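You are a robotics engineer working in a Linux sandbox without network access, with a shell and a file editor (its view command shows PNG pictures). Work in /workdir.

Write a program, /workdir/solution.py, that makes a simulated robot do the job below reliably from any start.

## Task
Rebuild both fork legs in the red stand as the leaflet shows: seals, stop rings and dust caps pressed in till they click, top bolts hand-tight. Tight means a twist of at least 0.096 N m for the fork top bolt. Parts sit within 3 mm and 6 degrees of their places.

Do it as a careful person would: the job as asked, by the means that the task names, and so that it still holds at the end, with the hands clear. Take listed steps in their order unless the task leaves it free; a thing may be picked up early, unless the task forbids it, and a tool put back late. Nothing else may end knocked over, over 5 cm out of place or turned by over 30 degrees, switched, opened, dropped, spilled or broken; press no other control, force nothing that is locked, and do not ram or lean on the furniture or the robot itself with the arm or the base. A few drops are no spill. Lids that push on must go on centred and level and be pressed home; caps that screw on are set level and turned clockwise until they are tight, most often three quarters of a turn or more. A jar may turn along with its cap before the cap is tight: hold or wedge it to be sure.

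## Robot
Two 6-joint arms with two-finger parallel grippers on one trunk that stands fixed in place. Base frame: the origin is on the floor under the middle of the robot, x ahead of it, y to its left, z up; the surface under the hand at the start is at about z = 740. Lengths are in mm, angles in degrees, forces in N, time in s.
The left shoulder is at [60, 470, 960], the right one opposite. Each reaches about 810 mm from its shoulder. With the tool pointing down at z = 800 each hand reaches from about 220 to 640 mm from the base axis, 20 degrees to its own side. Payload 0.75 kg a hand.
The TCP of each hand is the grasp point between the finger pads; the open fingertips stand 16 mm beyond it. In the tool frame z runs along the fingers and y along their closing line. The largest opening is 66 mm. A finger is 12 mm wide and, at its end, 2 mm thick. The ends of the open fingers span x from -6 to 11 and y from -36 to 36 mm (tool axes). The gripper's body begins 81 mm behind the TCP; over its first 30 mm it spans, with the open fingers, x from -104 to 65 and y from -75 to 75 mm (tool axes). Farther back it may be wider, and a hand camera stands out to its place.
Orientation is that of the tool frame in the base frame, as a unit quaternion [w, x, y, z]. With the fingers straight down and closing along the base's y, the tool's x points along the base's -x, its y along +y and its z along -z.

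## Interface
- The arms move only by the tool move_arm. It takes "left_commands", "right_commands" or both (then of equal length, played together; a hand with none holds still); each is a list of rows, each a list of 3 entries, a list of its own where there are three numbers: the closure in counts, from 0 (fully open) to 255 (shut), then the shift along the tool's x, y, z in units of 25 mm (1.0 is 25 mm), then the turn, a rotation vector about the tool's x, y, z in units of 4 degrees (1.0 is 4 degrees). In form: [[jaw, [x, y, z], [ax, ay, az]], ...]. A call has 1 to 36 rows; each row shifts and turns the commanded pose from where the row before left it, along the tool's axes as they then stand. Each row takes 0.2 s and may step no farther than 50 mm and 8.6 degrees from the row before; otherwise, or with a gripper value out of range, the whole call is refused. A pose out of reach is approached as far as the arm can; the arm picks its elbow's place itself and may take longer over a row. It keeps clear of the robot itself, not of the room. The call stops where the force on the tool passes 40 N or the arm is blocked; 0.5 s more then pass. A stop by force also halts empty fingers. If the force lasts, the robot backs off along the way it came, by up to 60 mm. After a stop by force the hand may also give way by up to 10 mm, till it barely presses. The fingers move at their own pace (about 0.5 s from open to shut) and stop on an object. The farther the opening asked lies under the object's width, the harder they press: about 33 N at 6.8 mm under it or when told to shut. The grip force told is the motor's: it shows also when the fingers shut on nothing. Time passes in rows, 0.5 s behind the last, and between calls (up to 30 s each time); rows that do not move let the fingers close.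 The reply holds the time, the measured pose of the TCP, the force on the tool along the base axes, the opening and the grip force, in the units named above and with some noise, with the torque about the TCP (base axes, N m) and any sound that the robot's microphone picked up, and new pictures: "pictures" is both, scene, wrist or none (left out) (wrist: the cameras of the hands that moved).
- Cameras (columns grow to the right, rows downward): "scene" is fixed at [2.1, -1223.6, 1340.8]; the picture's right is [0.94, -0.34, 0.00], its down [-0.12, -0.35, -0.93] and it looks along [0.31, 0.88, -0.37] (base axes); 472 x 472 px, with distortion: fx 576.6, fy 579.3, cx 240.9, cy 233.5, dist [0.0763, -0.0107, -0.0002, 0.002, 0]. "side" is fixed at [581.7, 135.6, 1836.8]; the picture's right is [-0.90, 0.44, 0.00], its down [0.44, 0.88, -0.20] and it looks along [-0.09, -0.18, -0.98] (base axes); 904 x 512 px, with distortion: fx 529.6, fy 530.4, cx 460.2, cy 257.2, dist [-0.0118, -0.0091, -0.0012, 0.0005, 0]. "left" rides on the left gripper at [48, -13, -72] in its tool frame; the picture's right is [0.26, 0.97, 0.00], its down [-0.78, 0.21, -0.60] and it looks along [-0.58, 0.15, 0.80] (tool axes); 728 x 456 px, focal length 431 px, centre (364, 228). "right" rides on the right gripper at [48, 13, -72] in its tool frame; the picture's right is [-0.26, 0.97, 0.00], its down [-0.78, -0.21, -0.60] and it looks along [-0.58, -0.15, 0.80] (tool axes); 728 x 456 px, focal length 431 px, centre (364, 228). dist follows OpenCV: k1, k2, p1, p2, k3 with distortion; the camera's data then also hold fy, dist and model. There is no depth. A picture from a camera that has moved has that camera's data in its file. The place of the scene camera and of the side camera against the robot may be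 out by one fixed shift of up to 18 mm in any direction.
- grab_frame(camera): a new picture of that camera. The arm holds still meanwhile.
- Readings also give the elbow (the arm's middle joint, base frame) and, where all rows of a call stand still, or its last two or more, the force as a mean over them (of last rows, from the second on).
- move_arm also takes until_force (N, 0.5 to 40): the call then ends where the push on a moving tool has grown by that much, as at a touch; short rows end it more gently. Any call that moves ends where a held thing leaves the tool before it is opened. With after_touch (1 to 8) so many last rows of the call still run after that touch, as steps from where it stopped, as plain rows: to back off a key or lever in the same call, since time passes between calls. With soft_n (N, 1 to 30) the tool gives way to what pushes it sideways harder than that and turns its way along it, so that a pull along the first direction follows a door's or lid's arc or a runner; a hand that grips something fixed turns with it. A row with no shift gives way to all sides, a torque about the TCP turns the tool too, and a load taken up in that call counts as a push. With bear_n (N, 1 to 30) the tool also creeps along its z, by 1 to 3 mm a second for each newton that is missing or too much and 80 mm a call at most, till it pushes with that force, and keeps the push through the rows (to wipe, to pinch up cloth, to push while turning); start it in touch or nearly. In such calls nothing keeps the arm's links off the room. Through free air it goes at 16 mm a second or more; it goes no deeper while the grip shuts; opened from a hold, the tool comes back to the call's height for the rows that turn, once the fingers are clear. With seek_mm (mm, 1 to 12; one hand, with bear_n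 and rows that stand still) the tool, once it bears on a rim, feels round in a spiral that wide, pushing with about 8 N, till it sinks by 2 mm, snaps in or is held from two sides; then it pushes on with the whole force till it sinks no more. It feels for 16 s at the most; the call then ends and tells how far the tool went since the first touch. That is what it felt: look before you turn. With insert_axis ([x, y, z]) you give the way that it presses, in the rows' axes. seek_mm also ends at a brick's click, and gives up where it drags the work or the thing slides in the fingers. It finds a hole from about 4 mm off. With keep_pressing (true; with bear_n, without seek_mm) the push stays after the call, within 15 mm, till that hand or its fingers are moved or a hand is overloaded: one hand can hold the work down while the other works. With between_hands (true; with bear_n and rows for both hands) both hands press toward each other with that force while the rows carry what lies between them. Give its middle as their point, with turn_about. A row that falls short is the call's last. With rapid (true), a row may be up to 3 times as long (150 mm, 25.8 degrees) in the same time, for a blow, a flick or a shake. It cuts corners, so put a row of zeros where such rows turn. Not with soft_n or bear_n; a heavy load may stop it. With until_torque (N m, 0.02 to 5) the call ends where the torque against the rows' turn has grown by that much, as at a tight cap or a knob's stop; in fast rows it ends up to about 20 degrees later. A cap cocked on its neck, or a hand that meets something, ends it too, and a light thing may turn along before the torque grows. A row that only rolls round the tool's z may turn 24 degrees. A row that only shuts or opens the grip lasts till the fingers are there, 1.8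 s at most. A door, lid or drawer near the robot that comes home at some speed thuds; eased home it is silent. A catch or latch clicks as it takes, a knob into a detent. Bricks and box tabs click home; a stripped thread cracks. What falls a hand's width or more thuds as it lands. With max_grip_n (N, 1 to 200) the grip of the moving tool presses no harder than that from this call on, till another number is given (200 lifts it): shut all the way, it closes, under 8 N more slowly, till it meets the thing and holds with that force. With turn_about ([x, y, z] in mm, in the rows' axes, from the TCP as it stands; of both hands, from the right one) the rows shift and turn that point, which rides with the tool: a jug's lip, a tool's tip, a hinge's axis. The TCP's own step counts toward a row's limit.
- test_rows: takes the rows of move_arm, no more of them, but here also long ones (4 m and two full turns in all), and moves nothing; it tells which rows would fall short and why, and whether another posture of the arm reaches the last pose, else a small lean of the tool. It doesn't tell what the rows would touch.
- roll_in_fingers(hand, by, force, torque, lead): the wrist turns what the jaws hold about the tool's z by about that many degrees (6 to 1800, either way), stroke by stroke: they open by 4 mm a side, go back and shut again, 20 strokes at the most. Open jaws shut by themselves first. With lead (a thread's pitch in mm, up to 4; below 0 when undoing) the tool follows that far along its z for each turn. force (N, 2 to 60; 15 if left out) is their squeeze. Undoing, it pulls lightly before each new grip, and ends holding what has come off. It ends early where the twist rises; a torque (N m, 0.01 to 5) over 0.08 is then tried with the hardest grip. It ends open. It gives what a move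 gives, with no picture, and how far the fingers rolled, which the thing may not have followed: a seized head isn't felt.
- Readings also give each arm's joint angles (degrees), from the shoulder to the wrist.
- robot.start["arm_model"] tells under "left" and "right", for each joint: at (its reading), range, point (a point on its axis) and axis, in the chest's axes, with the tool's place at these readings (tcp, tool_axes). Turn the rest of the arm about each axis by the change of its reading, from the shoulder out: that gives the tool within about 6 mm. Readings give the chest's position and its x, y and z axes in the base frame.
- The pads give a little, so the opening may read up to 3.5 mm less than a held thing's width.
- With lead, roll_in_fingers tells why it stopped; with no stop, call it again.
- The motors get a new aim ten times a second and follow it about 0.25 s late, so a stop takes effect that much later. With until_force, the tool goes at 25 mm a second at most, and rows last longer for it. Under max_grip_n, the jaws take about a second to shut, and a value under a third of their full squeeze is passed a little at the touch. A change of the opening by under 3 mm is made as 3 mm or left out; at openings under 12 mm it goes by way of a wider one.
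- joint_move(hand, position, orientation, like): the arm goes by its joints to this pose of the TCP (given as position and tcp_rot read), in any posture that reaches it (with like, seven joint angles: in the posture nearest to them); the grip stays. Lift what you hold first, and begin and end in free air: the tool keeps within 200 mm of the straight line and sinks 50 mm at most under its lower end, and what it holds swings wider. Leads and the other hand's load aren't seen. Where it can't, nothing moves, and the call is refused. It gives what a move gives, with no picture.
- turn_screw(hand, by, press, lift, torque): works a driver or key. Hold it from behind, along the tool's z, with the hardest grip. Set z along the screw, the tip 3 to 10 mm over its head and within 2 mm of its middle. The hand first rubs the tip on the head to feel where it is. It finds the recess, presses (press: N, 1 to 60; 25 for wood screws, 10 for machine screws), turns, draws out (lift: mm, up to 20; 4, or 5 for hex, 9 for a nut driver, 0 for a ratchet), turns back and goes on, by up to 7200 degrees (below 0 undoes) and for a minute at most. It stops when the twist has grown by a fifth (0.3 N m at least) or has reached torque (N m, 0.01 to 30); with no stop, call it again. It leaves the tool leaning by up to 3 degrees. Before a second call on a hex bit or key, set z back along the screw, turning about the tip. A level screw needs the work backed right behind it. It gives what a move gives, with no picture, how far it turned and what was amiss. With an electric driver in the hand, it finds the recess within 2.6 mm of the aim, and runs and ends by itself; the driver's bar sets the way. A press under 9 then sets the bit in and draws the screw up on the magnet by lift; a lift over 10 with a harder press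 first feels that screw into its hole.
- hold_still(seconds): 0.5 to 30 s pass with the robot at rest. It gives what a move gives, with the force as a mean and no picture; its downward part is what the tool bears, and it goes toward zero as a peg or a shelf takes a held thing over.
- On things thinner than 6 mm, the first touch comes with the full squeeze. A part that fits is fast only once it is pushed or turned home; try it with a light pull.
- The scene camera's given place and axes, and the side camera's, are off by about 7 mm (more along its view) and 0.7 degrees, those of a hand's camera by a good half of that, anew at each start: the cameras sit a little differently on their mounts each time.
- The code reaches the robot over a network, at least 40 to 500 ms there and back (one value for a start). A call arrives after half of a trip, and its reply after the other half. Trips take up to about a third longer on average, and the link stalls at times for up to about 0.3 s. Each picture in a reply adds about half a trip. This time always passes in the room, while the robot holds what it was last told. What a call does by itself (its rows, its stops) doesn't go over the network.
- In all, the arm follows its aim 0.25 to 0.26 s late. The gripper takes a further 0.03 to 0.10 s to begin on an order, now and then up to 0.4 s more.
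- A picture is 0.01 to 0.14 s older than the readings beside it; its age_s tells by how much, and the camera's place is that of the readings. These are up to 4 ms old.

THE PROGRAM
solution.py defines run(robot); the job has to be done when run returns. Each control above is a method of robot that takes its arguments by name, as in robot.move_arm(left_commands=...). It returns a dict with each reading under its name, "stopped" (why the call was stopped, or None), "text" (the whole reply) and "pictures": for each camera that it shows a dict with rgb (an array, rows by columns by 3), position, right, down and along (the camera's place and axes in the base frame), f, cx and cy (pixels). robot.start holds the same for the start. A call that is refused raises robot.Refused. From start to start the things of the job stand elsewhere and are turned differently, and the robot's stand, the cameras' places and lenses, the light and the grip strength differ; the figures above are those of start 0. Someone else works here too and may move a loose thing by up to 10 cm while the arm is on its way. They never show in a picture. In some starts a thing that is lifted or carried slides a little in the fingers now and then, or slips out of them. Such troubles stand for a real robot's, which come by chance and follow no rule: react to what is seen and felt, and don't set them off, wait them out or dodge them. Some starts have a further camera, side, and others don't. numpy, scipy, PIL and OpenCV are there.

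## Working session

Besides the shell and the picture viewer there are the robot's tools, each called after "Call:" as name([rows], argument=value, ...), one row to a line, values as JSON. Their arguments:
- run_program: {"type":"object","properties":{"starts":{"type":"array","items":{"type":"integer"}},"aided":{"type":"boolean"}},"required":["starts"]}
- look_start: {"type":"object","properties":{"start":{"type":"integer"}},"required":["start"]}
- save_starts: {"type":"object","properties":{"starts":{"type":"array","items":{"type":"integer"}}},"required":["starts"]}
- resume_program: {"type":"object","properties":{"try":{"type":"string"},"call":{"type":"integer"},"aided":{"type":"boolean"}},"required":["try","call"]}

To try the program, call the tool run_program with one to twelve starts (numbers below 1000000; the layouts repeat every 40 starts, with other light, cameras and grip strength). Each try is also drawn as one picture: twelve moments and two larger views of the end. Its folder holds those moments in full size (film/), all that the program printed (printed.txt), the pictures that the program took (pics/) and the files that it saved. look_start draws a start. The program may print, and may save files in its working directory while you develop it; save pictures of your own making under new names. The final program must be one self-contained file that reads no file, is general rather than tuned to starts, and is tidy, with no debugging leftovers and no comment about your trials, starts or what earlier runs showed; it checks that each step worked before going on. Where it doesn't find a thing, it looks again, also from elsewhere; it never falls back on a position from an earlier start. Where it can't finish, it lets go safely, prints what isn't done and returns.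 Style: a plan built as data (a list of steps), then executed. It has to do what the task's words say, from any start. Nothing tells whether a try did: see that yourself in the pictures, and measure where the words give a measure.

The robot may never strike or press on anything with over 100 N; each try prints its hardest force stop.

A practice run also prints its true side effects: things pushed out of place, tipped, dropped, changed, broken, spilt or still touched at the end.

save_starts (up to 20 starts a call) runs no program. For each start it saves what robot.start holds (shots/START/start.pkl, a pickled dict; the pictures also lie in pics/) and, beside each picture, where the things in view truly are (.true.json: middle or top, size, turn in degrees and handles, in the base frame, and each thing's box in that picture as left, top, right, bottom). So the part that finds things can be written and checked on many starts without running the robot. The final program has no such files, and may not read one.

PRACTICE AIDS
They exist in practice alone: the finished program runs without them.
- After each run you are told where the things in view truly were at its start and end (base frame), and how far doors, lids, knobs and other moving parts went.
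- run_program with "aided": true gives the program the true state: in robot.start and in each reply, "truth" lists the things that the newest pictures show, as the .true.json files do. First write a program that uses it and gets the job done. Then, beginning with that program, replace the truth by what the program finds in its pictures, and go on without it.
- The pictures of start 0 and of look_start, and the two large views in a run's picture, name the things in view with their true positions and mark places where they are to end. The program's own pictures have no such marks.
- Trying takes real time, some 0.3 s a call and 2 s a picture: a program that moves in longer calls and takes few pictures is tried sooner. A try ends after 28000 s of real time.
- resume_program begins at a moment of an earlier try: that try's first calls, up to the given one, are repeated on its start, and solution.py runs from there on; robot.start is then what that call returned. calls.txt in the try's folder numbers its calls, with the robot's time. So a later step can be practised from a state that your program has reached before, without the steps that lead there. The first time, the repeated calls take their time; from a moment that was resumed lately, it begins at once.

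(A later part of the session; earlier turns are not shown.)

```bash
cd /workdir; cat runs/050_start6/log.txt
```

```text
rz.01x30 
 q2 [22.14 22.08 22.1  22.04 22.06 22.03] 
 q3 [41.98 41.9  41.51 41.84 41.51 41.43] 
 q4 [-15.26 -15.48 -15.39 -15.15 -15.41 -15.31] 
 q5 [54.79 54.9  55.19 54.93 55.3  55.34] 
 q6 [-100.02  -99.34  -99.31  -99.22  -98.58  -98.55] 
 F [ 2.  -2.8  2.7  3.  10.9 -6.8] 
 P sd [0.28 0.04 0.05] [0.52 0.19 1.09]
rz.03x10 
 q2 [22.05 22.06 22.06 22.07 22.07 22.07 22.05 22.04] 
 q3 [41.36 41.37 41.37 41.05 41.71 41.82 41.84 41.76] 
 q4 [-15.31 -15.3  -15.3  -15.28 -15.31 -15.33 -15.33 -15.26] 
 q5 [55.37 55.39 55.39 55.47 55.06 54.96 54.98 54.95] 
 q6 [-98.51 -98.48 -98.49 -98.49 -98.43 -98.37 -98.37 -98.33] 
 F [ -4.6   6.9  -4.8 -11.2   7.3   4.6   4.7   9.6] 
 P sd [0.38 0.21 0.97] [0.57 0.28 1.89]
rz.06x5 
 q2 [22.01 22.01 22.   22.   21.97 21.97 21.95 21.97] 
 q3 [41.81 41.9  41.94 41.94 41.94 41.97 42.02 41.95] 
 q4 [-15.27 -15.29 -15.29 -15.29 -15.29 -15.29 -15.29 -15.29] 
 q5 [54.92 54.94 54.97 54.97 54.96 54.97 54.93 54.96] 
 q6 [-98.32 -98.35 -98.34 -98.34 -98.34 -98.34 -98.34 -98.34] 
 F [-3.5 12.5 10.2 -4.9  7.3  5.8  5.8  0.3] 
 P sd [0.02 0.09 0.12] [0.01 0.1  0.12]
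rz.1x3 
 q2 [21.94 21.93 21.95 21.95 21.94 21.94 21.91 21.91] 
 q3 [42.   41.99 41.98 41.97 41.98 41.97 42.04 42.05] 
 q4 [-15.26 -15.26 -15.3  -15.3  -15.3  -15.3  -15.31 -15.3 ] 
 q5 [54.87 54.87 54.89 54.89 54.9  54.89 54.86 54.87] 
 q6 [-98.31 -98.31 -98.3  -98.3  -98.3  -98.3  -98.3  -98.3 ] 
 F [1.3 0.5 1.7 2.9 1.3 9.5 8.3 3.2] 
 P sd [0.05 0.04 0.05] [0.04 0.05 0.12]
rz.06 
 q2 [21.91 21.92 21.91 21.95 21.97 21.95 21.93 21.95] 
 q3 [42.04 41.97 41.96 41.88 41.81 41.81 41.82 41.76] 
 q4 [-15.31 -15.3  -15.31 -15.31 -15.31 -15.31 -15.28 -15.28] 
 q5 [54.87 54.9  54.89 54.9  54.93 54.93 54.91 54.95] 
 q6 [-98.3  -98.31 -98.33 -98.34 -98.34 -98.35 -98.33 -98.34] 
 F [-10.9  -9.9  -9.1  -9.5  -8.6  -6.4  -6.8  -6.4] 
 P sd [0.07 0.06 0.36] [0.05 0.03 0.31]
rz.15 
 q2 [21.95 21.93 21.93 21.93 21.93 21.95 21.94 21.95] 
 q3 [41.74 41.74 41.73 41.69 41.69 41.63 41.83 41.82] 
 q4 [-15.28 -15.28 -15.28 -15.33 -15.33 -15.33 -15.29 -15.29] 
 q5 [54.94 54.95 54.94 54.94 54.94 54.97 54.93 54.92] 
 q6 [-98.34 -98.34 -98.34 -98.32 -98.32 -98.32 -98.27 -98.27] 
 F [-4.8 -3.3 -4.5 -4.1 -3.5  3.5  8.8 -5.4] 
 P sd [0.06 0.04 0.49] [0.11 0.03 0.58]
rz.3 
 q2 [21.93 21.93 21.93 21.93 21.92 21.93 21.92 21.95] 
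 q3 [42.03 42.06 42.07 42.06 42.02 41.94 41.92 41.8 ] 
 q4 [-15.29 -15.31 -15.31 -15.31 -15.33 -15.29 -15.29 -15.28] 
 q5 [54.89 54.89 54.89 54.89 54.85 54.85 54.84 54.94] 
 q6 [-98.25 -98.28 -98.28 -98.28 -98.25 -98.26 -98.27 -98.25] 
 F [ 12.5  11.9   2.5   1.6 -11.8 -11.7  -9.6  -9.6] 
 P sd [0.06 0.04 0.56] [0.03 0.06 0.65]
down8x4 
 q2 [19.48 20.69 19.55 20.73 19.65 20.59 19.72 21.04 19.78 21.14 19.51 20.73] 
 q3 [54.27 43.01 54.12 42.98 53.83 43.22 53.69 42.43 53.62 42.14 54.32 43.04] 
 q4 [-17.24 -15.52 -17.28 -15.49 -17.09 -15.4  -17.11 -15.31 -17.17 -15.47 -17.26 -15.62] 
 q5 [46.66 54.33 46.72 54.35 46.95 54.17 46.93 54.54 47.05 54.73 46.5  54.25] 
 q6 [-95.11 -97.92 -95.09 -97.9  -95.32 -98.03 -95.32 -98.14 -95.18 -98.   -95.   -97.83] 
 F [ 20.1 -17.7  20.  -17.9  19.8 -17.4  19.5 -17.6  19.7 -17.5  18.9 -17.4] 
 P sd [0.2  0.17 0.48] [0.42 0.3  0.39]
down8x4 +rz 
 q2 [19.71 21.04 19.52 20.64 19.72 20.93 19.62 21.31 19.8  21.12 19.54 20.93] 
 q3 [53.71 42.37 54.13 43.06 53.68 42.46 53.76 41.65 53.65 42.06 53.99 42.6 ] 
 q4 [-17.55 -15.47 -17.21 -15.33 -17.38 -15.4  -17.43 -15.41 -17.3  -15.27 -16.88 -15.74] 
 q5 [47.08 54.72 46.82 54.16 47.08 54.78 47.19 55.33 47.03 55.08 46.83 54.7 ] 
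 q6 [-93.93 -97.69 -94.14 -98.23 -93.9  -98.12 -93.98 -98.15 -94.01 -98.12 -94.41 -97.63] 
 F [ 19.5 -17.5  20.6 -17.3  19.3 -17.4  20.4 -17.1  20.4 -17.3  19.9 -17.7] 
 P sd [0.26 0.56 0.34] [0.45 0.6  0.38]
```

```bash
cd /workdir; cat tools/st.sh; for r in 4 6 12 19 28 29; do echo "=== $r"; for s in 4 13; do W=200 tools/st.sh 044_start$r $s '< gauge|< enter|refit.* cap|PRINT|DONE|FAILED|set_gap|> tamp|snap|thud|> take' | awk '/< gauge/{g=$0;next} /< enter -> True/{print g} /< enter -> False/{next} /refit/{if(r!=$1){print};r=$1;next} {print}' | grep -v 'enter -> True' | sed 's/bases.*//' | cut -c1-170 | head -40; done; done
```

```text
#!/bin/bash
# st.sh run stepindex pattern : lines of one step that match
f=/workdir/runs/$1/log.txt
awk -v k=$2 '$3=="STEP"{on=($4==k)} on' $f | grep -E "$3" | grep -v -E '!! stops so far: [0-9]+, the hardest at [0-9]+ N$' | sed -e 's/, /,/g' -e 's/  */ /g' -e 's/stops so far[^|]*//' -e 's/; the commanded pose.*//' -e 's/\.0\b//g' -e 's/ bases.*//' -e 's/ yaw [-0-9.]*$//' -e 's/| q \[[^]]*\]//' -e 's/ -> None//' -e 's/,57\.[0-9]\]/]/g' | awk '{$2="";print}' | cut -c1-${W:-170}
=== 4
312  > take right cap@[327.1,-335.1,757.7]^[0.1,0.4]
316  refit (v119) cap -> (cap@[327.2,-335.2,757.3]^[-0.1,-0.7] 0.86) TRUE far
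318  refit (v120) cap -> (cap@[326.9,-335,757.3]^[-0.1,-0.7] 0.86) TRUE far
331  set_gap right 46.50 gap 46.9 force 0
333  set_gap right 41.50 gap 42.2 force 10.9
335  PRINT right leg,dust cap over the tube and pressed home: the right arm was stopped in row 2 (right hand): the held thing left the tool
337  PRINT right leg,dust cap over the tube and pressed home: the cap is no longer in the right hand
338  set_gap right 51.20 gap 51.2 force 0.1
341  > take right cap@[325.4,-338.4,756.7]^[0.1,-0.3]
343  refit (v122) cap -> (cap@[325.6,-338.3,756.8]^[0.1,-0.8] 0.85) TRUE far
345  refit (v123) cap -> (cap@[325.7,-338.1,757.1]^[0.1,-0.6] 0.85) TRUE far
348  set_gap right 46.50 gap 47 force 0
350  set_gap right 41.50 gap 42 force 3.7
437  set_gap right 56 gap 56 force 0.1
439  refit (v170) cap -> (cap@[439.1,-280.1,757.4]^[-0.1,-0.2] 0.84) TRUE far
439  PRINT right leg,dust cap over the tube and pressed home: the cap does not go into its mouth
439  > take right cap@[439.1,-280.1,757.4]^[-0.1,-0.2]
442  refit (v171) cap -> (cap@[439.1,-280.4,757.2]^[0,-0.7] 0.85) TRUE far
444  refit (v172) cap -> (cap@[439.1,-280.4,757.4]^[0.1,-0.7] 0.85) TRUE far
447  set_gap right 46.50 gap 47 force 0.1
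449  set_gap right 41.50 gap 42.1 force 3.3
462  < gauge -> True held [465,-60,1074.1]^[0.3,1.2] tip [465,-60.1,1065.6] TRUE far
463  set_gap right 56 gap 56.2 force 0.1
466  refit (v182 v183) cap -> (cap@[463.4,-60.6,1063.9]^[22.9,22,47.7] 0.20) TRUE far
468  refit (v182 v183 v184) cap -> (cap@[465.5,-59.2,965.1]^[-0.3,-1.1] 0.80) TRUE far
475  set_gap right 29.50 gap 30 force 0
480  !! heard: snap
483  set_gap right 46 gap 46 force 0
486  refit (v188) cap -> (cap@[466.1,-60.1,963.4]^[-0.6,-0] 0.87) TRUE far
486  DONE 4 right cap
699  > take left cap@[375.9,354.8,757.9]^[-0.6,-0.4]
704  refit (v266) cap -> (cap@[376.1,355,757.4]^[-0.2,-0.2] 0.75) TRUE [376,355,757] tilt 0
706  refit (v267) cap -> (cap@[376.2,354.7,757.4]^[-0.1,-0.3] 0.35) TRUE [376,355,757] tilt 0
706  PRINT left leg,dust cap over the tube and pressed home: the cap is not where it was
708  > take left cap@[376,354.9,756.8]^[0.3,-0.4]
710  refit (v269) cap -> (cap@[375.7,354.1,757]^[0,-0.4] 0.54) TRUE [376,355,757] tilt 0
712  refit (v270) cap -> (cap@[376,354.8,757.4]^[-0.1,-0.6] 0.55) TRUE [376,355,757] tilt 0
720  set_gap left 46.50 gap 47 force 0.1
722  set_gap left 41.50 gap 41.8 force 8.6
724  PRINT left leg,dust cap over the tube and pressed home: the cap is no longer in the left hand
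726  > take left cap@[376.8,355.1,756.7]^[0.7,0]
729  refit (v273) cap -> (cap@[377.4,355.6,756.7]^[0.1,1.5] 0.59) TRUE [377,355,757] tilt 0
731  refit (v274) cap -> (cap@[377.3,355.1,756.9]^[-0.1,1.6] 0.35) TRUE [377,355,757] tilt 0
731  PRINT left leg,dust cap over the tube and pressed home: the cap is not where it was
733  > take left cap@[376.5,354.9,756.5]^[0.6,-0.2]
736  refit (v276) cap -> (cap@[377.1,353.3,756.9]^[0.2,-0.3] 0.52) TRUE [377,355,757] tilt 0
738  refit (v277) cap -> (cap@[377.2,354.7,757.3]^[-0.1,-0.4] 0.55) TRUE [377,355,757] tilt 0
746  set_gap left 46.50 gap 47 force 0
748  set_gap left 41.50 gap 40.1 force 7.1
788  < gauge -> True held [465.1,60.2,1076.5]^[-0.9,-2.2] tip [465.2,60.5,1068] TRUE [465,61,1076] tilt 3
789  set_gap left 56 gap 56.2 force 0
=== 6
211  > take left cap@[312.1,353.2,757.6]^[-0.2,0]
215  refit (v87) cap -> (cap@[312.2,352.5,757.7]^[-0.2,0] 0.81) TRUE [312,353,757] tilt 0
217  refit (v88) cap -> (cap@[312.1,352.6,758.2]^[-0,0.2] 0.83) TRUE [312,353,757] tilt 0
221  set_gap left 46.50 gap 46.5 force 0.2
222  set_gap left 41.50 gap 41.6 force 3.6
283  < gauge -> True held [464.7,60.3,1074.2]^[1.4,-1.2] tip [464.5,60.5,1065.7] TRUE [465,61,1074] tilt 1
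284  set_gap left 56 gap 55.8 force 0
291  refit (v122 v123) cap -> (cap@[464.9,60.5,1066.9]^[2.4,0.7] 0.66) TRUE [465,61,1065] tilt 5
291  > tamp left cap@[465.7,60.1,1066.7]^[-0.2,1]
304  refit (v125) cap -> (cap@[466.7,59.8,1066.8]^[28.9,0,49.4] 0.43) TRUE far
306  refit (v125 v126) cap -> (cap@[465.2,60.3,965.2]^[-0.7,0.3] 0.82) TRUE [465,60,965] tilt 0
313  set_gap left 29.50 gap 29.7 force 0.1
317  !! heard: snap
320  set_gap left 46 gap 45.5 force 0.1
323  refit (v129) cap -> (cap@[465.3,58.9,963.3]^[-0.1,0.8] 0.85) TRUE [465,60,964] tilt 0
323  DONE 4 left cap
=== 12
231  > take right cap@[446,-289.2,757.7]^[0.1,0.2]
235  refit (v85) cap -> (cap@[446.2,-288.6,757.4]^[-0.2,-1.1] 0.85) TRUE far
237  refit (v86) cap -> (cap@[446,-288.8,757.3]^[-0.2,-1] 0.87) TRUE far
241  set_gap right 46.50 gap 47 force 0.1
242  set_gap right 41.50 gap 42 force 3
295  < gauge -> True held [464.7,-59.6,1073.8]^[-1.5,0.4] tip [464.9,-59.7,1065.3] TRUE far
296  set_gap right 56 gap 55.9 force 0
299  refit (v110 v111) cap -> (cap@[460.9,-58.6,1067.3]^[-24.2,5.2,51.7] 0.26) TRUE far
301  refit (v110 v111 v112) cap -> (cap@[465.4,-59.5,965.3]^[-0.4,-0.7] 0.80) TRUE far
308  set_gap right 29.50 gap 30 force 0
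311  !! heard: snap
314  set_gap right 46 gap 45.8 force 0.2
317  refit (v116) cap -> (cap@[466,-59.9,963.7]^[-1.3,0.6] 0.88) TRUE far
317  DONE 4 right cap
591  > take left cap@[446.9,169,758.4]^[-0.5,0.2]
594  refit (v232) cap -> (cap@[447.4,169,757.9]^[-0.9,0] 0.88) TRUE [447,169,757] tilt 0
596  refit (v233) cap -> (cap@[447,169.1,758.1]^[-0.7,0.1] 0.88) TRUE [447,169,757] tilt 0
604  set_gap left 46.50 gap 47 force 0.1
605  set_gap left 41.50 gap 42 force 3.1
630  < gauge -> True held [465.4,60.8,1074.7]^[0.8,0.2] tip [465.3,60.8,1066.2] TRUE [466,61,1075] tilt 1
631  set_gap left 56 gap 55.9 force 0.2
635  refit (v245 v246) cap -> (cap@[468.8,62,1070.9]^[18.8,11.4,52.9] 0.82) TRUE [468,62,1070] tilt 23
635  > tamp left cap@[468.8,62,1070.9]^[18.8,11.4,52.9]
655  refit (v248) cap -> (cap@[468.9,61.9,1074.6]^[21.3,11.3,52] 0.90) TRUE [469,62,1069] tilt 26
655  PRINT left leg,dust cap over the tube and pressed home: the cap has not gone into its place
655  > take left cap@[468.9,61.9,1074.6]^[21.3,11.3,52]
659  refit (v249) cap -> (cap@[467.8,61.3,1069.7]^[22.5,11.4,51.4] 0.77) TRUE [469,62,1069] tilt 26
661  refit (v250) cap -> (cap@[467.9,61.2,1069.7]^[22.5,11.4,51.4] 0.77) TRUE [469,62,1069] tilt 26
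663  refit (v251) cap -> (cap@[468,61.5,1070.2]^[22.5,11.7,51.4] 0.74) TRUE [469,62,1069] tilt 26
666  set_gap left 46.50 gap 47 force 0.1
667  set_gap left 41.50 gap 44.2 force 14.3
764  < gauge -> True held [464.6,60.9,1074]^[1,1.9] tip [464.4,60.7,1065.5] TRUE [465,61,1074] tilt 2
765  set_gap left 56 gap 56.2 force 0.1
768  refit (v297 v298) cap -> (cap@[464.5,61.7,1068.5]^[-3.8,10.4,56.2] 0.76) TRUE [465,61,1069] tilt 12
768  > tamp left cap@[464.5,61.7,1068.5]^[-3.8,10.4,56.2]
=== 19
311  > take left cap@[500.4,311.1,758.1]^[-0.8,-0]
314  refit (v129) cap -> (cap@[500.2,310.8,758]^[0.2,0.6] 0.88) TRUE [500,311,757] tilt 0
316  refit (v130) cap -> (cap@[500,310.9,758.4]^[0.3,0.4] 0.87) TRUE [500,311,757] tilt 0
320  set_gap left 46.50 gap 46.6 force 0.1
322  set_gap left 41.50 gap 42.2 force 3.5
339  < gauge -> True held [465.2,60.1,1074]^[0.6,-1.1] tip [465.1,60.2,1065.5] TRUE [466,60,1074] tilt 1
340  set_gap left 56 gap 56.1 force 0.1
343  refit (v140 v141) cap -> (cap@[466.6,62,1071.4]^[13.3,3.3,55.6] 0.67) TRUE [467,60,1069] tilt 12
343  > tamp left cap@[466.6,62,1071.4]^[13.3,3.3,55.6]
366  refit (v143) cap -> (cap@[466.5,59.7,1068.7]^[10.5,-2.9,56.2] 0.82) TRUE [466,60,1069] tilt 11
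366  PRINT left leg,dust cap over the tube and pressed home: the cap has not gone into its place
366  > take left cap@[466.5,59.7,1068.7]^[10.5,-2.9,56.3]
369  refit (v144) cap -> (cap@[466,58.9,1068.7]^[10.5,-2.1,56.3] 0.77) TRUE [466,60,1069] tilt 11
371  refit (v145) cap -> (cap@[466,58.8,1069.1]^[10.6,-1.8,56.3] 0.76) TRUE [466,60,1069] tilt 11
375  set_gap left 46.50 gap 47.1 force 0
376  set_gap left 41.50 gap 44.2 force 13.1
391  < gauge -> True held [464.5,60.2,1075.2]^[0.8,0] tip [464.3,60.2,1066.7] TRUE [465,60,1075] tilt 1
392  set_gap left 56 gap 56.1 force 0
395  refit (v155 v156) cap -> (cap@[464.8,61,1077.2]^[-10.6,-2.6,56.3] 0.45) TRUE far
397  refit (v155 v156 v157) cap -> (cap@[464.6,60.1,965.1]^[-0.7,0.3] 0.83) TRUE [465,60,965] tilt 0
405  set_gap left 29.50 gap 29.9 force 0.1
412  !! heard: snap
415  set_gap left 46 gap 46 force 0
418  refit (v161) cap -> (cap@[466.1,60,963.5]^[-0.6,0] 0.90) TRUE [465,60,964] tilt 0
418  DONE 4 left cap
=== 28
248  > take right cap@[464.3,-415.5,748.9]^[0.6,-0.1]
252  refit (v96) cap -> (cap@[464.5,-415.1,748]^[0,-0.3] 0.76) TRUE far
254  refit (v97) cap -> (cap@[464.7,-415.1,748.3]^[-0.1,-0.3] 0.76) TRUE far
259  set_gap right 46.50 gap 46.4 force 0.1
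261  set_gap right 41.50 gap 42.2 force 2.7
358  < gauge -> True held [464.9,-59.6,1077.4]^[0.6,0.3] tip [464.8,-59.6,1068.9] TRUE far
359  set_gap right 56 gap 55.9 force 0.1
362  refit (v149 v150) cap -> (cap@[465.1,-59.3,1072.7]^[4.4,-0.5] 0.68) TRUE far
362  > tamp right cap@[466.9,-59.6,1071.1]^[-3.9,17.2,54.5]
380  refit (v152) cap -> (cap@[463.2,-59.5,1074]^[-5.9,11.5,55.8] 0.77) TRUE far
380  PRINT right leg,dust cap over the tube and pressed home: the cap has not gone into its place
380  > take right cap@[463.2,-59.5,1074]^[-6,11.5,55.8]
382  refit (v153) cap -> (cap@[464.6,-58.7,1070.6]^[-5.3,11.1,56] 0.78) TRUE far
384  refit (v154) cap -> (cap@[464.5,-58.6,1070.8]^[-5.4,11,56] 0.77) TRUE far
388  set_gap right 46.50 gap 47.1 force 0.1
389  set_gap right 41.50 gap 43.7 force 17.8
409  < gauge -> True held [465.6,-59.3,1076.7]^[0.9,-0.5] tip [465.4,-59.2,1068.2] TRUE far
410  set_gap right 56 gap 55.5 force 0.2
413  refit (v164 v165) cap -> (cap@[466.1,-57.8,1069.9]^[6.7,11.4,55.8] 0.73) TRUE far
413  > tamp right cap@[466.1,-57.8,1069.9]^[6.7,11.3,55.8]
432  refit (v167) cap -> (cap@[465.6,-59.4,1070.7]^[9.3,6,56.2] 0.85) TRUE far
432  PRINT right leg,dust cap over the tube and pressed home: the cap has not gone into its place
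432  > take right cap@[465.6,-59.4,1070.7]^[9.3,6,56.2]
436  refit (v168) cap -> (cap@[466.7,-59.8,1069]^[10.5,5,56.1] 0.74) TRUE far
438  refit (v169) cap -> (cap@[466.6,-59.8,1069.5]^[10.5,5.1,56.1] 0.71) TRUE far
440  set_gap right 46.50 gap 46.7 force 0.1
441  set_gap right 41.50 gap 43.7 force 14.6
456  < gauge -> True held [465,-59.2,1072.2]^[0.9,0.2] tip [464.9,-59.3,1063.7] TRUE far
457  set_gap right 56 gap 55.9 force 0.2
460  refit (v179 v180) cap -> (cap@[466.8,-58.7,1062]^[-21.6,13.5,51.3] 0.25) TRUE far
462  refit (v179 v180 v181) cap -> (cap@[465.2,-58.7,964.6]^[-0,-1.4] 0.87) TRUE far
470  set_gap right 29.50 gap 29.6 force 0.1
474  !! heard: snap
477  set_gap right 46 gap 46 force 0
480  refit (v185) cap -> (cap@[466.2,-60.3,963.4]^[0.2,-0.2] 0.85) TRUE far
480  DONE 4 right cap
=== 29
307  > take right cap@[393.5,-416.5,747.4]^[0.3,-0.4]
311  refit (v123) cap -> (cap@[394,-417.2,747.5]^[0.1,-0.6] 0.79) TRUE far
313  refit (v124) cap -> (cap@[393.9,-417,747.7]^[0.2,-0.6] 0.79) TRUE far
321  set_gap right 46.50 gap 47 force 0.1
322  set_gap right 41.50 gap 41.9 force 3.2
346  < gauge -> True held [464.8,-59.5,1077.8]^[0,-0.4] tip [464.8,-59.4,1069.3] TRUE far
347  set_gap right 56 gap 56 force 0.1
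350  refit (v136 v137) cap -> (cap@[465.5,-59.6,1079.1]^[-1.2,-26.9,50.6] 0.19) TRUE far
352  refit (v136 v137 v138) cap -> (cap@[464.8,-60.3,965.5]^[-0.6,-0.3] 0.77) TRUE far
360  set_gap right 29.50 gap 30.1 force 0.1
365  !! heard: snap
368  set_gap right 46 gap 46.1 force 0.1
371  refit (v142) cap -> (cap@[466.5,-60.3,963.1]^[0.1,-0.2] 0.84) TRUE far
371  DONE 4 right cap
```

```bash
cd /workdir; ls; wc -l src/*.py; cat src/65_grasps.py; cat src/70_fetching.py
```

```text
exp
pics
runs
shots
solution.py
src
start0
tools
view
   168 src/10_geometry.py
   101 src/15_shapes.py
    85 src/20_world.py
   393 src/30_arm.py
   245 src/40_vision.py
   157 src/50_calibration.py
   141 src/55_looking.py
   154 src/60_parts.py
   130 src/65_grasps.py
   264 src/70_fetching.py
   407 src/75_fitting.py
   122 src/78_screwing.py
    88 src/80_plan.py
  2455 total
# ---------------------------------------------------------------------------------------------------- choosing grasps

@dataclass(frozen=True)
class Handling:
    """How a kind of part is held. Heights are those of the lowest fingertip corner along the part's own axis."""
    width: float
    heights: tuple
    ahead: float
    tilt: float
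    gap: float = 0.0
    force: float = 200.0
    either_end: bool = False


HANDLING = {
    "washer": Handling(36, (-2.5, -0.8), 1, 40, force=15, either_end=True),
    "seal": Handling(37, (0,), 2, 45, gap=32),
    "ring": Handling(36, (-2.5, -0.6), 1, 40, force=12, either_end=True),
    "driver": Handling(35.4, (-14,), 6, 55),
    "tube": Handling(26, (-8, -25, 15, 45), 6, 62),
    "cap": Handling(45, (-3,), 3, 52, gap=41.5),
    "damper": Handling(20.6, (39.5,), 3.5, 60),
    "spring": Handling(18, (8, -10, 40), 5.5, 60, either_end=True),
    "spacer": Handling(20, (0, 5), 2, 52, either_end=True),
    "bolt": Handling(22.4, (3,), 1, 55),
}
TILTS, ALL_TILTS = np.arange(34, 91, 4), np.arange(34, 147, 8)
THIN = ("washer", "ring")
UPSIDE_DOWN = frame(np.zeros(3), about(0, 180))
LOWEST_CORNER = {0: np.array([8.49, 0, 15.84]), 180: np.array([-1.27, 0, 15.84])}
FINGERS = len(finger_balls(0))
HOVER, ENTRY = 35.0, 80.0


def grasp(tilt, roll, height, ahead):
    """The tool's pose in a part's frame, with its lowest fingertip corner at that height, a little past the axis."""
    axes = leaning(0, tilt, roll)
    return frame(np.array([ahead, 0, height]) - axes @ LOWEST_CORNER[roll], axes)


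def turned_about(pose, angles):
    """A pose turned about its own z by each of the angles."""
    return pose @ frame(np.zeros(3), about(2, np.asarray(angles, float)))


def drawn_back(pose, distance):
    """A tool pose drawn back along its fingers and, with the camera on top, a little upward."""
    return shifted(pose, distance * unit(0.4 * Z * (pose[..., 2, :1] > -0.1) - pose[..., :3, 2]))


def posture_cost(q):
    """Postures near a joint's end, with the elbow stretched or the wrist straight, are less exact."""
    room = joint_room(q)
    return np.where(room < 0, np.inf, 0.25 * np.maximum(12 - room, 0) + (np.maximum(75 - q[..., 2], 0) / 18) ** 2
                    + (np.maximum(32 - q[..., 4], 0) / 10) ** 2)


def crowding_cost(clear, fingers, body):
    """Grows as the fingers and the rest of the arm come near to things, and is infinite under the given least room."""
    near, rest = clear[:, :FINGERS].min(1) - fingers, clear[:, FINGERS:].min(1) - body
    return np.where((near < 0) | (rest < 0), np.inf, np.maximum(3 - near, 0) ** 2 / 3 + np.maximum(10 - rest, 0) ** 2 / 30)


def pose_costs(arm, stages, gap, skip=(), fingers=1.0, body=3.0, given=0.0):
    """The cost of each of many ways, each given as a few tool poses that the arm has to pass."""
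    joints = [arm.joints_for(poses) for poses in stages]
    cost = given + posture_cost(joints[0]) + arm.dislike(joints[0])
    for q in joints[1:]:
        cost = np.where((joint_room(q) < -2) | (np.abs(q - joints[0]).max(-1) > 60), np.inf, cost)
    crowding = np.zeros(cost.shape)
    for q in joints:
        open_ways = np.isfinite(cost + crowding)
        if open_ways.any():
            centres, radii = arm.balls(q[open_ways], gap, loaded=False)
            clear = arm.room.distance(centres, skip) - radii
            crowding[open_ways] = np.maximum(crowding[open_ways], crowding_cost(clear, fingers, body))
    return cost + crowding


def grasps_of(kind, tilts=TILTS):
    """The ways to hold a kind of part, and how much each differs from the best way."""
    handling = HANDLING[kind]
    ways = list(itertools.product(tilts, (0, 180), handling.heights))
    camera_below = -1.0 if kind == "bolt" else 2.5
    return (np.array([grasp(tilt, roll, height, handling.ahead) for tilt, roll, height in ways]),
            np.array([((tilt - handling.tilt) / 14) ** 2 + camera_below * (roll == 0) + handling.heights.index(height)
                      for tilt, roll, height in ways]))


def release_gap(kind):
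    return min(FULL_GAP, HANDLING[kind].width + 11)


def set_down_costs(arm, kind, grasps, pose):
    """What it costs, with each grasp, to hold a part at a pose, turned about its own axis as is best."""
    poses = turned_about(pose, np.arange(0, 360, 6))[None] @ grasps[:, None]
    skip = [(hand, kind) for hand in HANDS if kind in THIN]
    return pose_costs(arm, [poses, shifted(poses, Z * 25)], release_gap(kind), skip).min(1)


@dataclass
class Pick:
    cost: float
    grasp: np.ndarray
    gap: float


def plan_pick(arm, part, grasps, costs):
    """The best way for an arm to take a part, given what each grasp costs later on."""
    handling, best = HANDLING[part.kind], Pick(np.inf, None, 0.0)
    usable = np.isfinite(costs)
    angles = np.arange(0, 360, 7.5)
    turns = turned_about(np.eye(4), angles)
    turn_cost = np.abs(angles % 60 - 30) / -12 + 2.5 if part.kind == "bolt" else np.zeros(len(angles))
    if handling.either_end:
        turns, turn_cost = np.vstack([turns, UPSIDE_DOWN @ turns]), np.tile(turn_cost, 2)
    held = turns[None] @ grasps[usable, None]
    poses = part.pose @ held
    given = costs[usable, None] + turn_cost + np.where(poses[..., 2, 2] > -0.2, np.inf, 0)
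    if abs(part.pose[2, 2]) < 0.5:
        given = given + (np.degrees(np.arcsin(np.abs(poses[..., 2, 1]))) / 20) ** 2
    skip = [part] + [(hand, part.kind) for hand in HANDS if part.kind in THIN]
    for extra, spare, fingers, body in ((0.0, 16, 1.0, 3.0), (2.0, 9, 1.0, 3.0), (25.0, 7, -1.0, 0.0)):
        if usable.any() and best.cost > given.min() + extra + 1:
            gap = min(FULL_GAP, handling.width + spare)
            stages = [poses, shifted(poses, Z * 45)] + [drawn_back(poses, way) for way in (HOVER / 2, 1.3 * HOVER, ENTRY)]
            cost = pose_costs(arm, stages, gap, skip, -1.0 if part.kind in THIN else fingers, body, given + extra)
            if cost.min() < best.cost:
                best = Pick(cost.min(), held[np.unravel_index(cost.argmin(), cost.shape)], gap)
    return best
# ---------------------------------------------------------------------------------------------------- fetching parts

STOCK = dict({kind: 2 for kind in HANDLING}, driver=1)
SURE, SEEN = 0.6, 0.45
SURE_OF = {"ring": 0.45, "damper": 0.52, "spring": 0.55, "spacer": 0.68}
TABLE_LOW, TABLE_HIGH = np.array([230.0, -620]), np.array([760.0, 620])
PINCH = frame([2.0, 0, 8])
IN_HAND_SPREAD = np.array([2.0, 0.5, 2.0, 1.0, 6.0, 1.0])
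# How far a part is tipped and how high it is over the floor when it is let go, from the best way to the last resort.
RELEASES = ((0, 0), (7, 0), (14, 1), (24, 4), (40, 15))


def squeeze_of(arm):
    """How the fingers make a held rubber ring oval, as a stretch of its own frame."""
    if not HANDLING[arm.held.kind].gap:
        return np.eye(3)
    across = unit(arm.held.pose[1, :3] * [1, 1, 0])
    along, share = np.cross(Z, across), max(0.0, 1 - arm.gap / (2 * arm.held.shape.radius))
    return np.eye(3) - 0.5 * share * np.outer(across, across) + 0.1 * share * np.outer(along, along)


class Porter(Crew):
    """Knows where the loose parts lie, and takes them up and puts them down."""

    def __init__(self, robot):
        super().__init__(robot)
        self.fitted, self.driver_home = set(), None

    def missing(self, kind):
        held = [arm.held for arm in self.arms.values() if arm.held]
        return (STOCK[kind] - sum(part.kind == kind for part in self.room.parts + held)
                - sum((hand, kind) in self.fitted for hand in HANDS))

    def note(self, fits):
        """Notes the surest of some sightings (part, by how much it is surer than need be), as far as parts are missing."""
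        for part, surplus in sorted(fits, key=lambda fit: -fit[1]):
            if surplus > 0 and self.missing(part.kind) > 0 and not taken(part.place, self.room.parts):
                self.room.parts.append(part)

    def census(self, views, kinds, low=TABLE_LOW, high=TABLE_HIGH):
        """Notes the missing parts of these kinds that the views show, at their homes or anywhere else."""
        for home in self.room.homes:
            if home.kind in kinds and not taken(home.place, self.room.parts):
                others = bodies_near(home.place, self.room.parts)
                part, sureness = refit(best_views(views, home.pose, others), home.kind, home.pose, others, 1.0, 0.5)
                self.note([(Part(home.kind, home.pose) if norm(part.place - home.place) < 2.5 else part, sureness - SEEN)])
        self.note([(part, sureness - SURE_OF.get(kind, SURE)) for kind in kinds if self.missing(kind) > 0
                   for part, sureness in spot(views, kind, low, high, self.room.parts)])

    def take_stock(self):
        """Finds the kit and all its loose parts."""
        views = [view for arm in self.arms.values() for view in self.survey(arm)]
        self.room.parts = [part for part in self.room.parts if part.place[2] > RIM - 30]
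        self.census(views, STOCK)
        for kind in STOCK:
            self.search(kind)

    def search(self, kind, around=None):
        """Looks for the missing parts of a kind, first round a place and then all over the table."""
        cells = floor_cells(TABLE_LOW + 30, TABLE_HIGH - 30)
        apart = norm((cells - (DRIVER_HOME if around is None else around))[:, :2])
        for radius, distance in ((125, 270), (300, 320), (900, 360))[2 * (around is None):]:
            for arm in sorted(self.arms.values(), key=lambda arm: norm(cells[apart.argmin()] - arm.base)):
                own = cells[(apart < radius) & (cells[:, 1] * SIDE[arm.hand] > -70)]
                if self.missing(kind) <= 0 or len(own) < 10:
                    continue
                self.park(arm.other)
                self.unanchor(arm)
                views, margin = [], 25 + SHAPES[kind].top
                for view in self.sweep(arm, own, distance):
                    views.append(view)
                    self.census(views, [kind], own[:, :2].min(0) - margin, own[:, :2].max(0) + margin)
                    if self.missing(kind) <= 0:
                        break

    def sight(self, arm, part):
        """Looks at a part from near by and corrects its pose. A part that is not there any more counts as lost."""
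        view, = self.look(arm)
        others = bodies_near(part.place, [other for other in self.room.parts if other is not part])
        if view.shows(carry(part.pose, circle(part.shape.radius / 2)), others).mean() < 0.25 and part.kind != "tube":
            return
        level = abs(part.pose[2, 2]) > 0.996 or (abs(part.pose[2, 2]) < 0.02 and part.kind in HOLDERS)
        found, sureness = refit([view], part.kind, part.pose, others, 2.0, 0.7 if level else 4.0, (26, 9, 4, 2))
        if sureness < SEEN:
            self.room.parts.remove(part)
            arm.lost = part
            raise Trouble("the %s is not where it was" % part.kind)
        part.pose = found.pose

    def approach(self, arm, part, grasps, costs):
        """Brings the open hand before a part and looks at it. Gives the best pick, if there is one."""
        for attempt in range(5):
            pick, expected = plan_pick(arm, part, grasps, costs), part.pose
            if np.isinf(pick.cost):
                return None
            arm.jaw = jaw_for(pick.gap)
            arm.shunned.append(arm.joints_for(part.pose @ pick.grasp))
            if arm.travel_to_any([arm.joints_for(drawn_back(part.pose @ pick.grasp, ENTRY))]):
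                self.sight(arm, part)
                knuckle = carry(pick.grasp, -Z * 22)
                if norm(carry(part.pose, knuckle) - carry(expected, knuckle)) < 4 + 2 * attempt:
                    return pick
                arm.shunned.pop()
        return None

    def take(self, arm, part, grasps, costs):
        """Picks a part up in the best way, which is shunned from then on if it fails. Tells whether there is a way at all."""
        self.park(arm.other)
        self.unanchor(arm)
        pick = self.approach(arm, part, grasps, costs)
        if pick is None:
            return False
        arm.glide(drawn_back(part.pose @ pick.grasp, HOVER), 12)
        self.sight(arm, part)
        goal = part.pose @ pick.grasp
        tips = carry(goal, finger_balls(pick.gap)[:, :3])
        grazing = self.room.distance(tips, [part] + [(hand, part.kind) for hand in HANDS]).min() < 1.0
        goal = shifted(goal, Z * 2 * grazing)
        arm.glide(shifted(drawn_back(goal, 1), Z), 7)
        arm.settle(goal, PINCH[:3, 3], 0.8, 1.2, 10, height=0.6)
        if grazing:
            arm.dip(PINCH[:3, 3], 4)
        self.grip(arm, part)
        arm.glide(shifted(arm.pose, Z * 45), 8)
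        self.find_in_hand(arm, self.look(arm))
        arm.shunned.pop()
        self.room.homes = [home for home in self.room.homes if norm(home.place - part.place) > 10]
        return True

    def grip(self, arm, part):
        """Shuts the fingers on a part, which draws its axis into their middle plane."""
        handling, pose = HANDLING[part.kind], inverse(arm.pose) @ part.pose
        if handling.either_end and pose[2, 2] > 0:
            pose = pose @ UPSIDE_DOWN
        if part.kind == "driver" and self.driver_home is None:
            self.driver_home = part.pose if part.pose[2, 2] > 0.99 else frame(DRIVER_HOME)
        middle, axis = pose[:3, 3], pose[:3, 2]
        pinched = middle + axis * ((PINCH[:3, 3] - middle) @ axis)
        straight = frame(pinched * [1, 0, 1], turn_onto(axis, axis * [1, 0, 1]))
        self.room.parts.remove(part)
        arm.held = Part(part.kind, straight @ shifted(pose, -pinched))
        if handling.gap:
            arm.set_gap(handling.width + 1.5, 2, max_grip_n=handling.force)
        arm.set_gap(handling.gap, 3, max_grip_n=handling.force)
        if not (handling.gap or arm.feels_held()):
            arm.lose()

    def find_in_hand(self, arm, views, others=()):
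        """Measures how the held part sits in the fingers, also when it has swung or slid in them. Tells whether it is seen."""
        kind, tool = arm.held.kind, views[0].tool
        pivot = tool @ PINCH

        def fitted(guess):
            pose, share, count = fit_body(views, arm.held.shape, guess, IN_HAND_SPREAD, pivot, others, (25, 8, 4, 2),
                                          squeeze_of(arm))
            return (0.6 * share + 0.4 * likeness(views, kind, pose, others)) * (count > 15), pose

        sureness, pose = fitted(tool @ arm.held.pose)
        if sureness < 0.62:
            guesses = [shifted(pivot @ frame(np.zeros(3), about(1, swing)) @ inverse(PINCH) @ arm.held.pose, -Z * slide)
                       for slide in (0, 5, 10) for swing in (0, 7, -7, 15, -15, 28, -28) if slide or swing]
            guesses.sort(key=lambda guess: -likeness(views, kind, guess, others))
            best = max(map(fitted, guesses[:2]), key=lambda fit: fit[0])
            if best[0] > max(0.55 if others else 0.42, sureness + 0.08):
                sureness, pose = best
        if not arm.feels_held() and (sureness < 0.4 or not HANDLING[kind].gap):
            arm.lose()
        if sureness > 0.35:
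            arm.held.pose = inverse(tool) @ pose
        return sureness > 0.35

    def let_go(self, arm):
        """Opens the fingers and takes the hand away. Gives the part as it was at that moment."""
        part, arm.held = Part(arm.held.kind, arm.pose @ arm.held.pose), None
        arm.set_gap(release_gap(part.kind), 2)
        self.room.parts.append(part)
        arm.clear_off()
        return part

    def rests(self, arm, kind):
        """Poses in which a part can be laid aside on an arm's half of the tray: in its holder, or where there is most room."""
        if kind in HOLDERS and not taken(holder_pose(kind, arm.hand)[:3, 3], self.room.parts):
            return [holder_pose(kind, arm.hand)]
        cells = floor_cells((320, 40), (540, 340)) * [1, SIDE[arm.hand], 1]
        around = np.array([circle(radius, 0, 20) for radius in range(0, 70, 5)])
        room = np.cumprod((self.room.distance(cells[:, None, None] + around) > 5.5).all(2), 1).sum(1)
        spots = [cells[np.argmax(room - norm(cells[:, :2] - [x, y * SIDE[arm.hand]]) / 40)] for x, y in ((420, 250), (340, 70))]
        return [shifted(pose, np.r_[spot[:2], TRAY]) for spot in spots for pose in attitudes(kind) if pose[2, 2] > -0.5]

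    @staticmethod
    def leant(arm, poses, lean):
        """Poses of the held part, tipped so that the fingers point more steeply down, and no lower than they were."""
        tools = poses @ inverse(arm.held.pose)
        headings = about(2, np.degrees(np.arctan2(tools[..., 1, 2], tools[..., 0, 2])))
        tipped = frame(poses[..., :3, 3], headings @ about(1, lean) @ np.swapaxes(headings, -1, -2) @ poses[..., :3, :3])
        outline = carry(inverse(arm.held.pose), arm.load[:, :3])
        sunk = (poses[..., 2, :3] @ outline.T).min(-1) - (tipped[..., 2, :3] @ outline.T).min(-1)
        return shifted(tipped, Z * np.maximum(sunk, 0)[..., None])

    def set_down(self, arm, rests):
        """Puts the held part down at the handiest of some poses, tipped only if it must be, and looks whether it stays."""
        kind, angles = arm.held.kind, np.arange(-180, 180, 6)
        self.park(arm.other)
        self.unanchor(arm)
        resting = np.array([turned_about(rest, angles) for rest in rests]).reshape(-1, 4, 4)
        given = np.tile(np.abs(angles) / 4 * (kind == "driver"), len(rests)) + 3 * (resting[:, 2, 2] < 0.5)
        poses = np.array([shifted(self.leant(arm, resting, lean), Z * drop) for lean, drop in RELEASES])
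        tools = poses @ inverse(arm.held.pose)
        cost = pose_costs(arm, [tools, shifted(tools, Z * 45)], release_gap(kind), [(hand, kind) for hand in HANDS if kind in THIN],
                          -4.0, given=given + np.sum(RELEASES, 1)[:, None])
        if np.isinf(cost.min()):
            raise Trouble("the %s hand finds no way to put the %s down" % (arm.hand, kind))
        best = np.unravel_index(cost.argmin(), cost.shape)
        if not arm.travel_to_any([arm.joints_for(shifted(tools[best], Z * 45))]):
            raise Trouble("the %s hand cannot get to where it would put the %s down" % (arm.hand, kind))
        self.find_in_hand(arm, self.look(arm))
        goal = poses[best] @ inverse(arm.held.pose)
        arm.glide(shifted(goal, Z * 6))
        arm.settle(goal, arm.held.place, 1.0, 1.5, 5, hover=(2.5, 9))
        for _ in range(2):
            if arm.above(goal, arm.held.place) > 1.5:
                arm.dip(arm.held.place, arm.above(goal, arm.held.place) + 1)
        part = self.let_go(arm)
        part.pose = resting[best[1]]
        self.room.homes.append(Part(kind, part.pose))
        self.sight(arm, part)

    def put_aside(self, arm):
        """Puts the driver back where it stood, and any other part where it can be taken up anew."""
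        if arm.held.kind == "driver":
            self.set_down(arm, [self.driver_home])
            self.driver_home = None
        else:
            self.set_down(arm, self.rests(arm, arm.held.kind))

    def relay(self, arm, part, grasps, costs):
        """Moves a part, with either hand and in any grasp, to where the arm can take it in one of the grasps it needs."""
        rests = self.rests(arm, part.kind)
        handy = np.array([plan_pick(arm, Part(part.kind, rest), grasps, costs).cost for rest in rests])
        any_grasps = grasps_of(part.kind, ALL_TILTS)[0]
        for k in np.argsort(handy)[:np.isfinite(handy).sum()]:
            for porter in (arm, arm.other):
                if self.take(porter, part, any_grasps, set_down_costs(porter, part.kind, any_grasps, rests[k])):
                    self.set_down(porter, [rests[k]])
                    return self.room.parts[-1]
        raise Trouble("the hands find no way to take the %s" % part.kind)

    def fetch(self, arm, kind, spot):
        """Takes up a part so that the arm can then hold it upright at a spot."""
        for hand in self.arms.values():
            if hand.held and (hand is not arm or hand.held.kind != kind):
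                self.put_aside(hand)
        if arm.held:
            return
        grasps, costs = grasps_of(kind)
        costs = costs + set_down_costs(arm, kind, grasps, frame(spot))
        if not any(part.kind == kind for part in self.room.parts):
            self.search(kind)
        parts = [part for part in self.room.parts if part.kind == kind]
        if not parts:
            raise Trouble("no %s is to be seen" % kind)
        part = max(parts, key=lambda part: part.place[1] * SIDE[arm.hand] + 1000 * (part.place[2] > 900))
        if not self.take(arm, part, grasps, costs) and not self.take(arm, self.relay(arm, part, grasps, costs), grasps, costs):
            raise Trouble("the %s hand finds no way to take the %s" % (arm.hand, kind))
```

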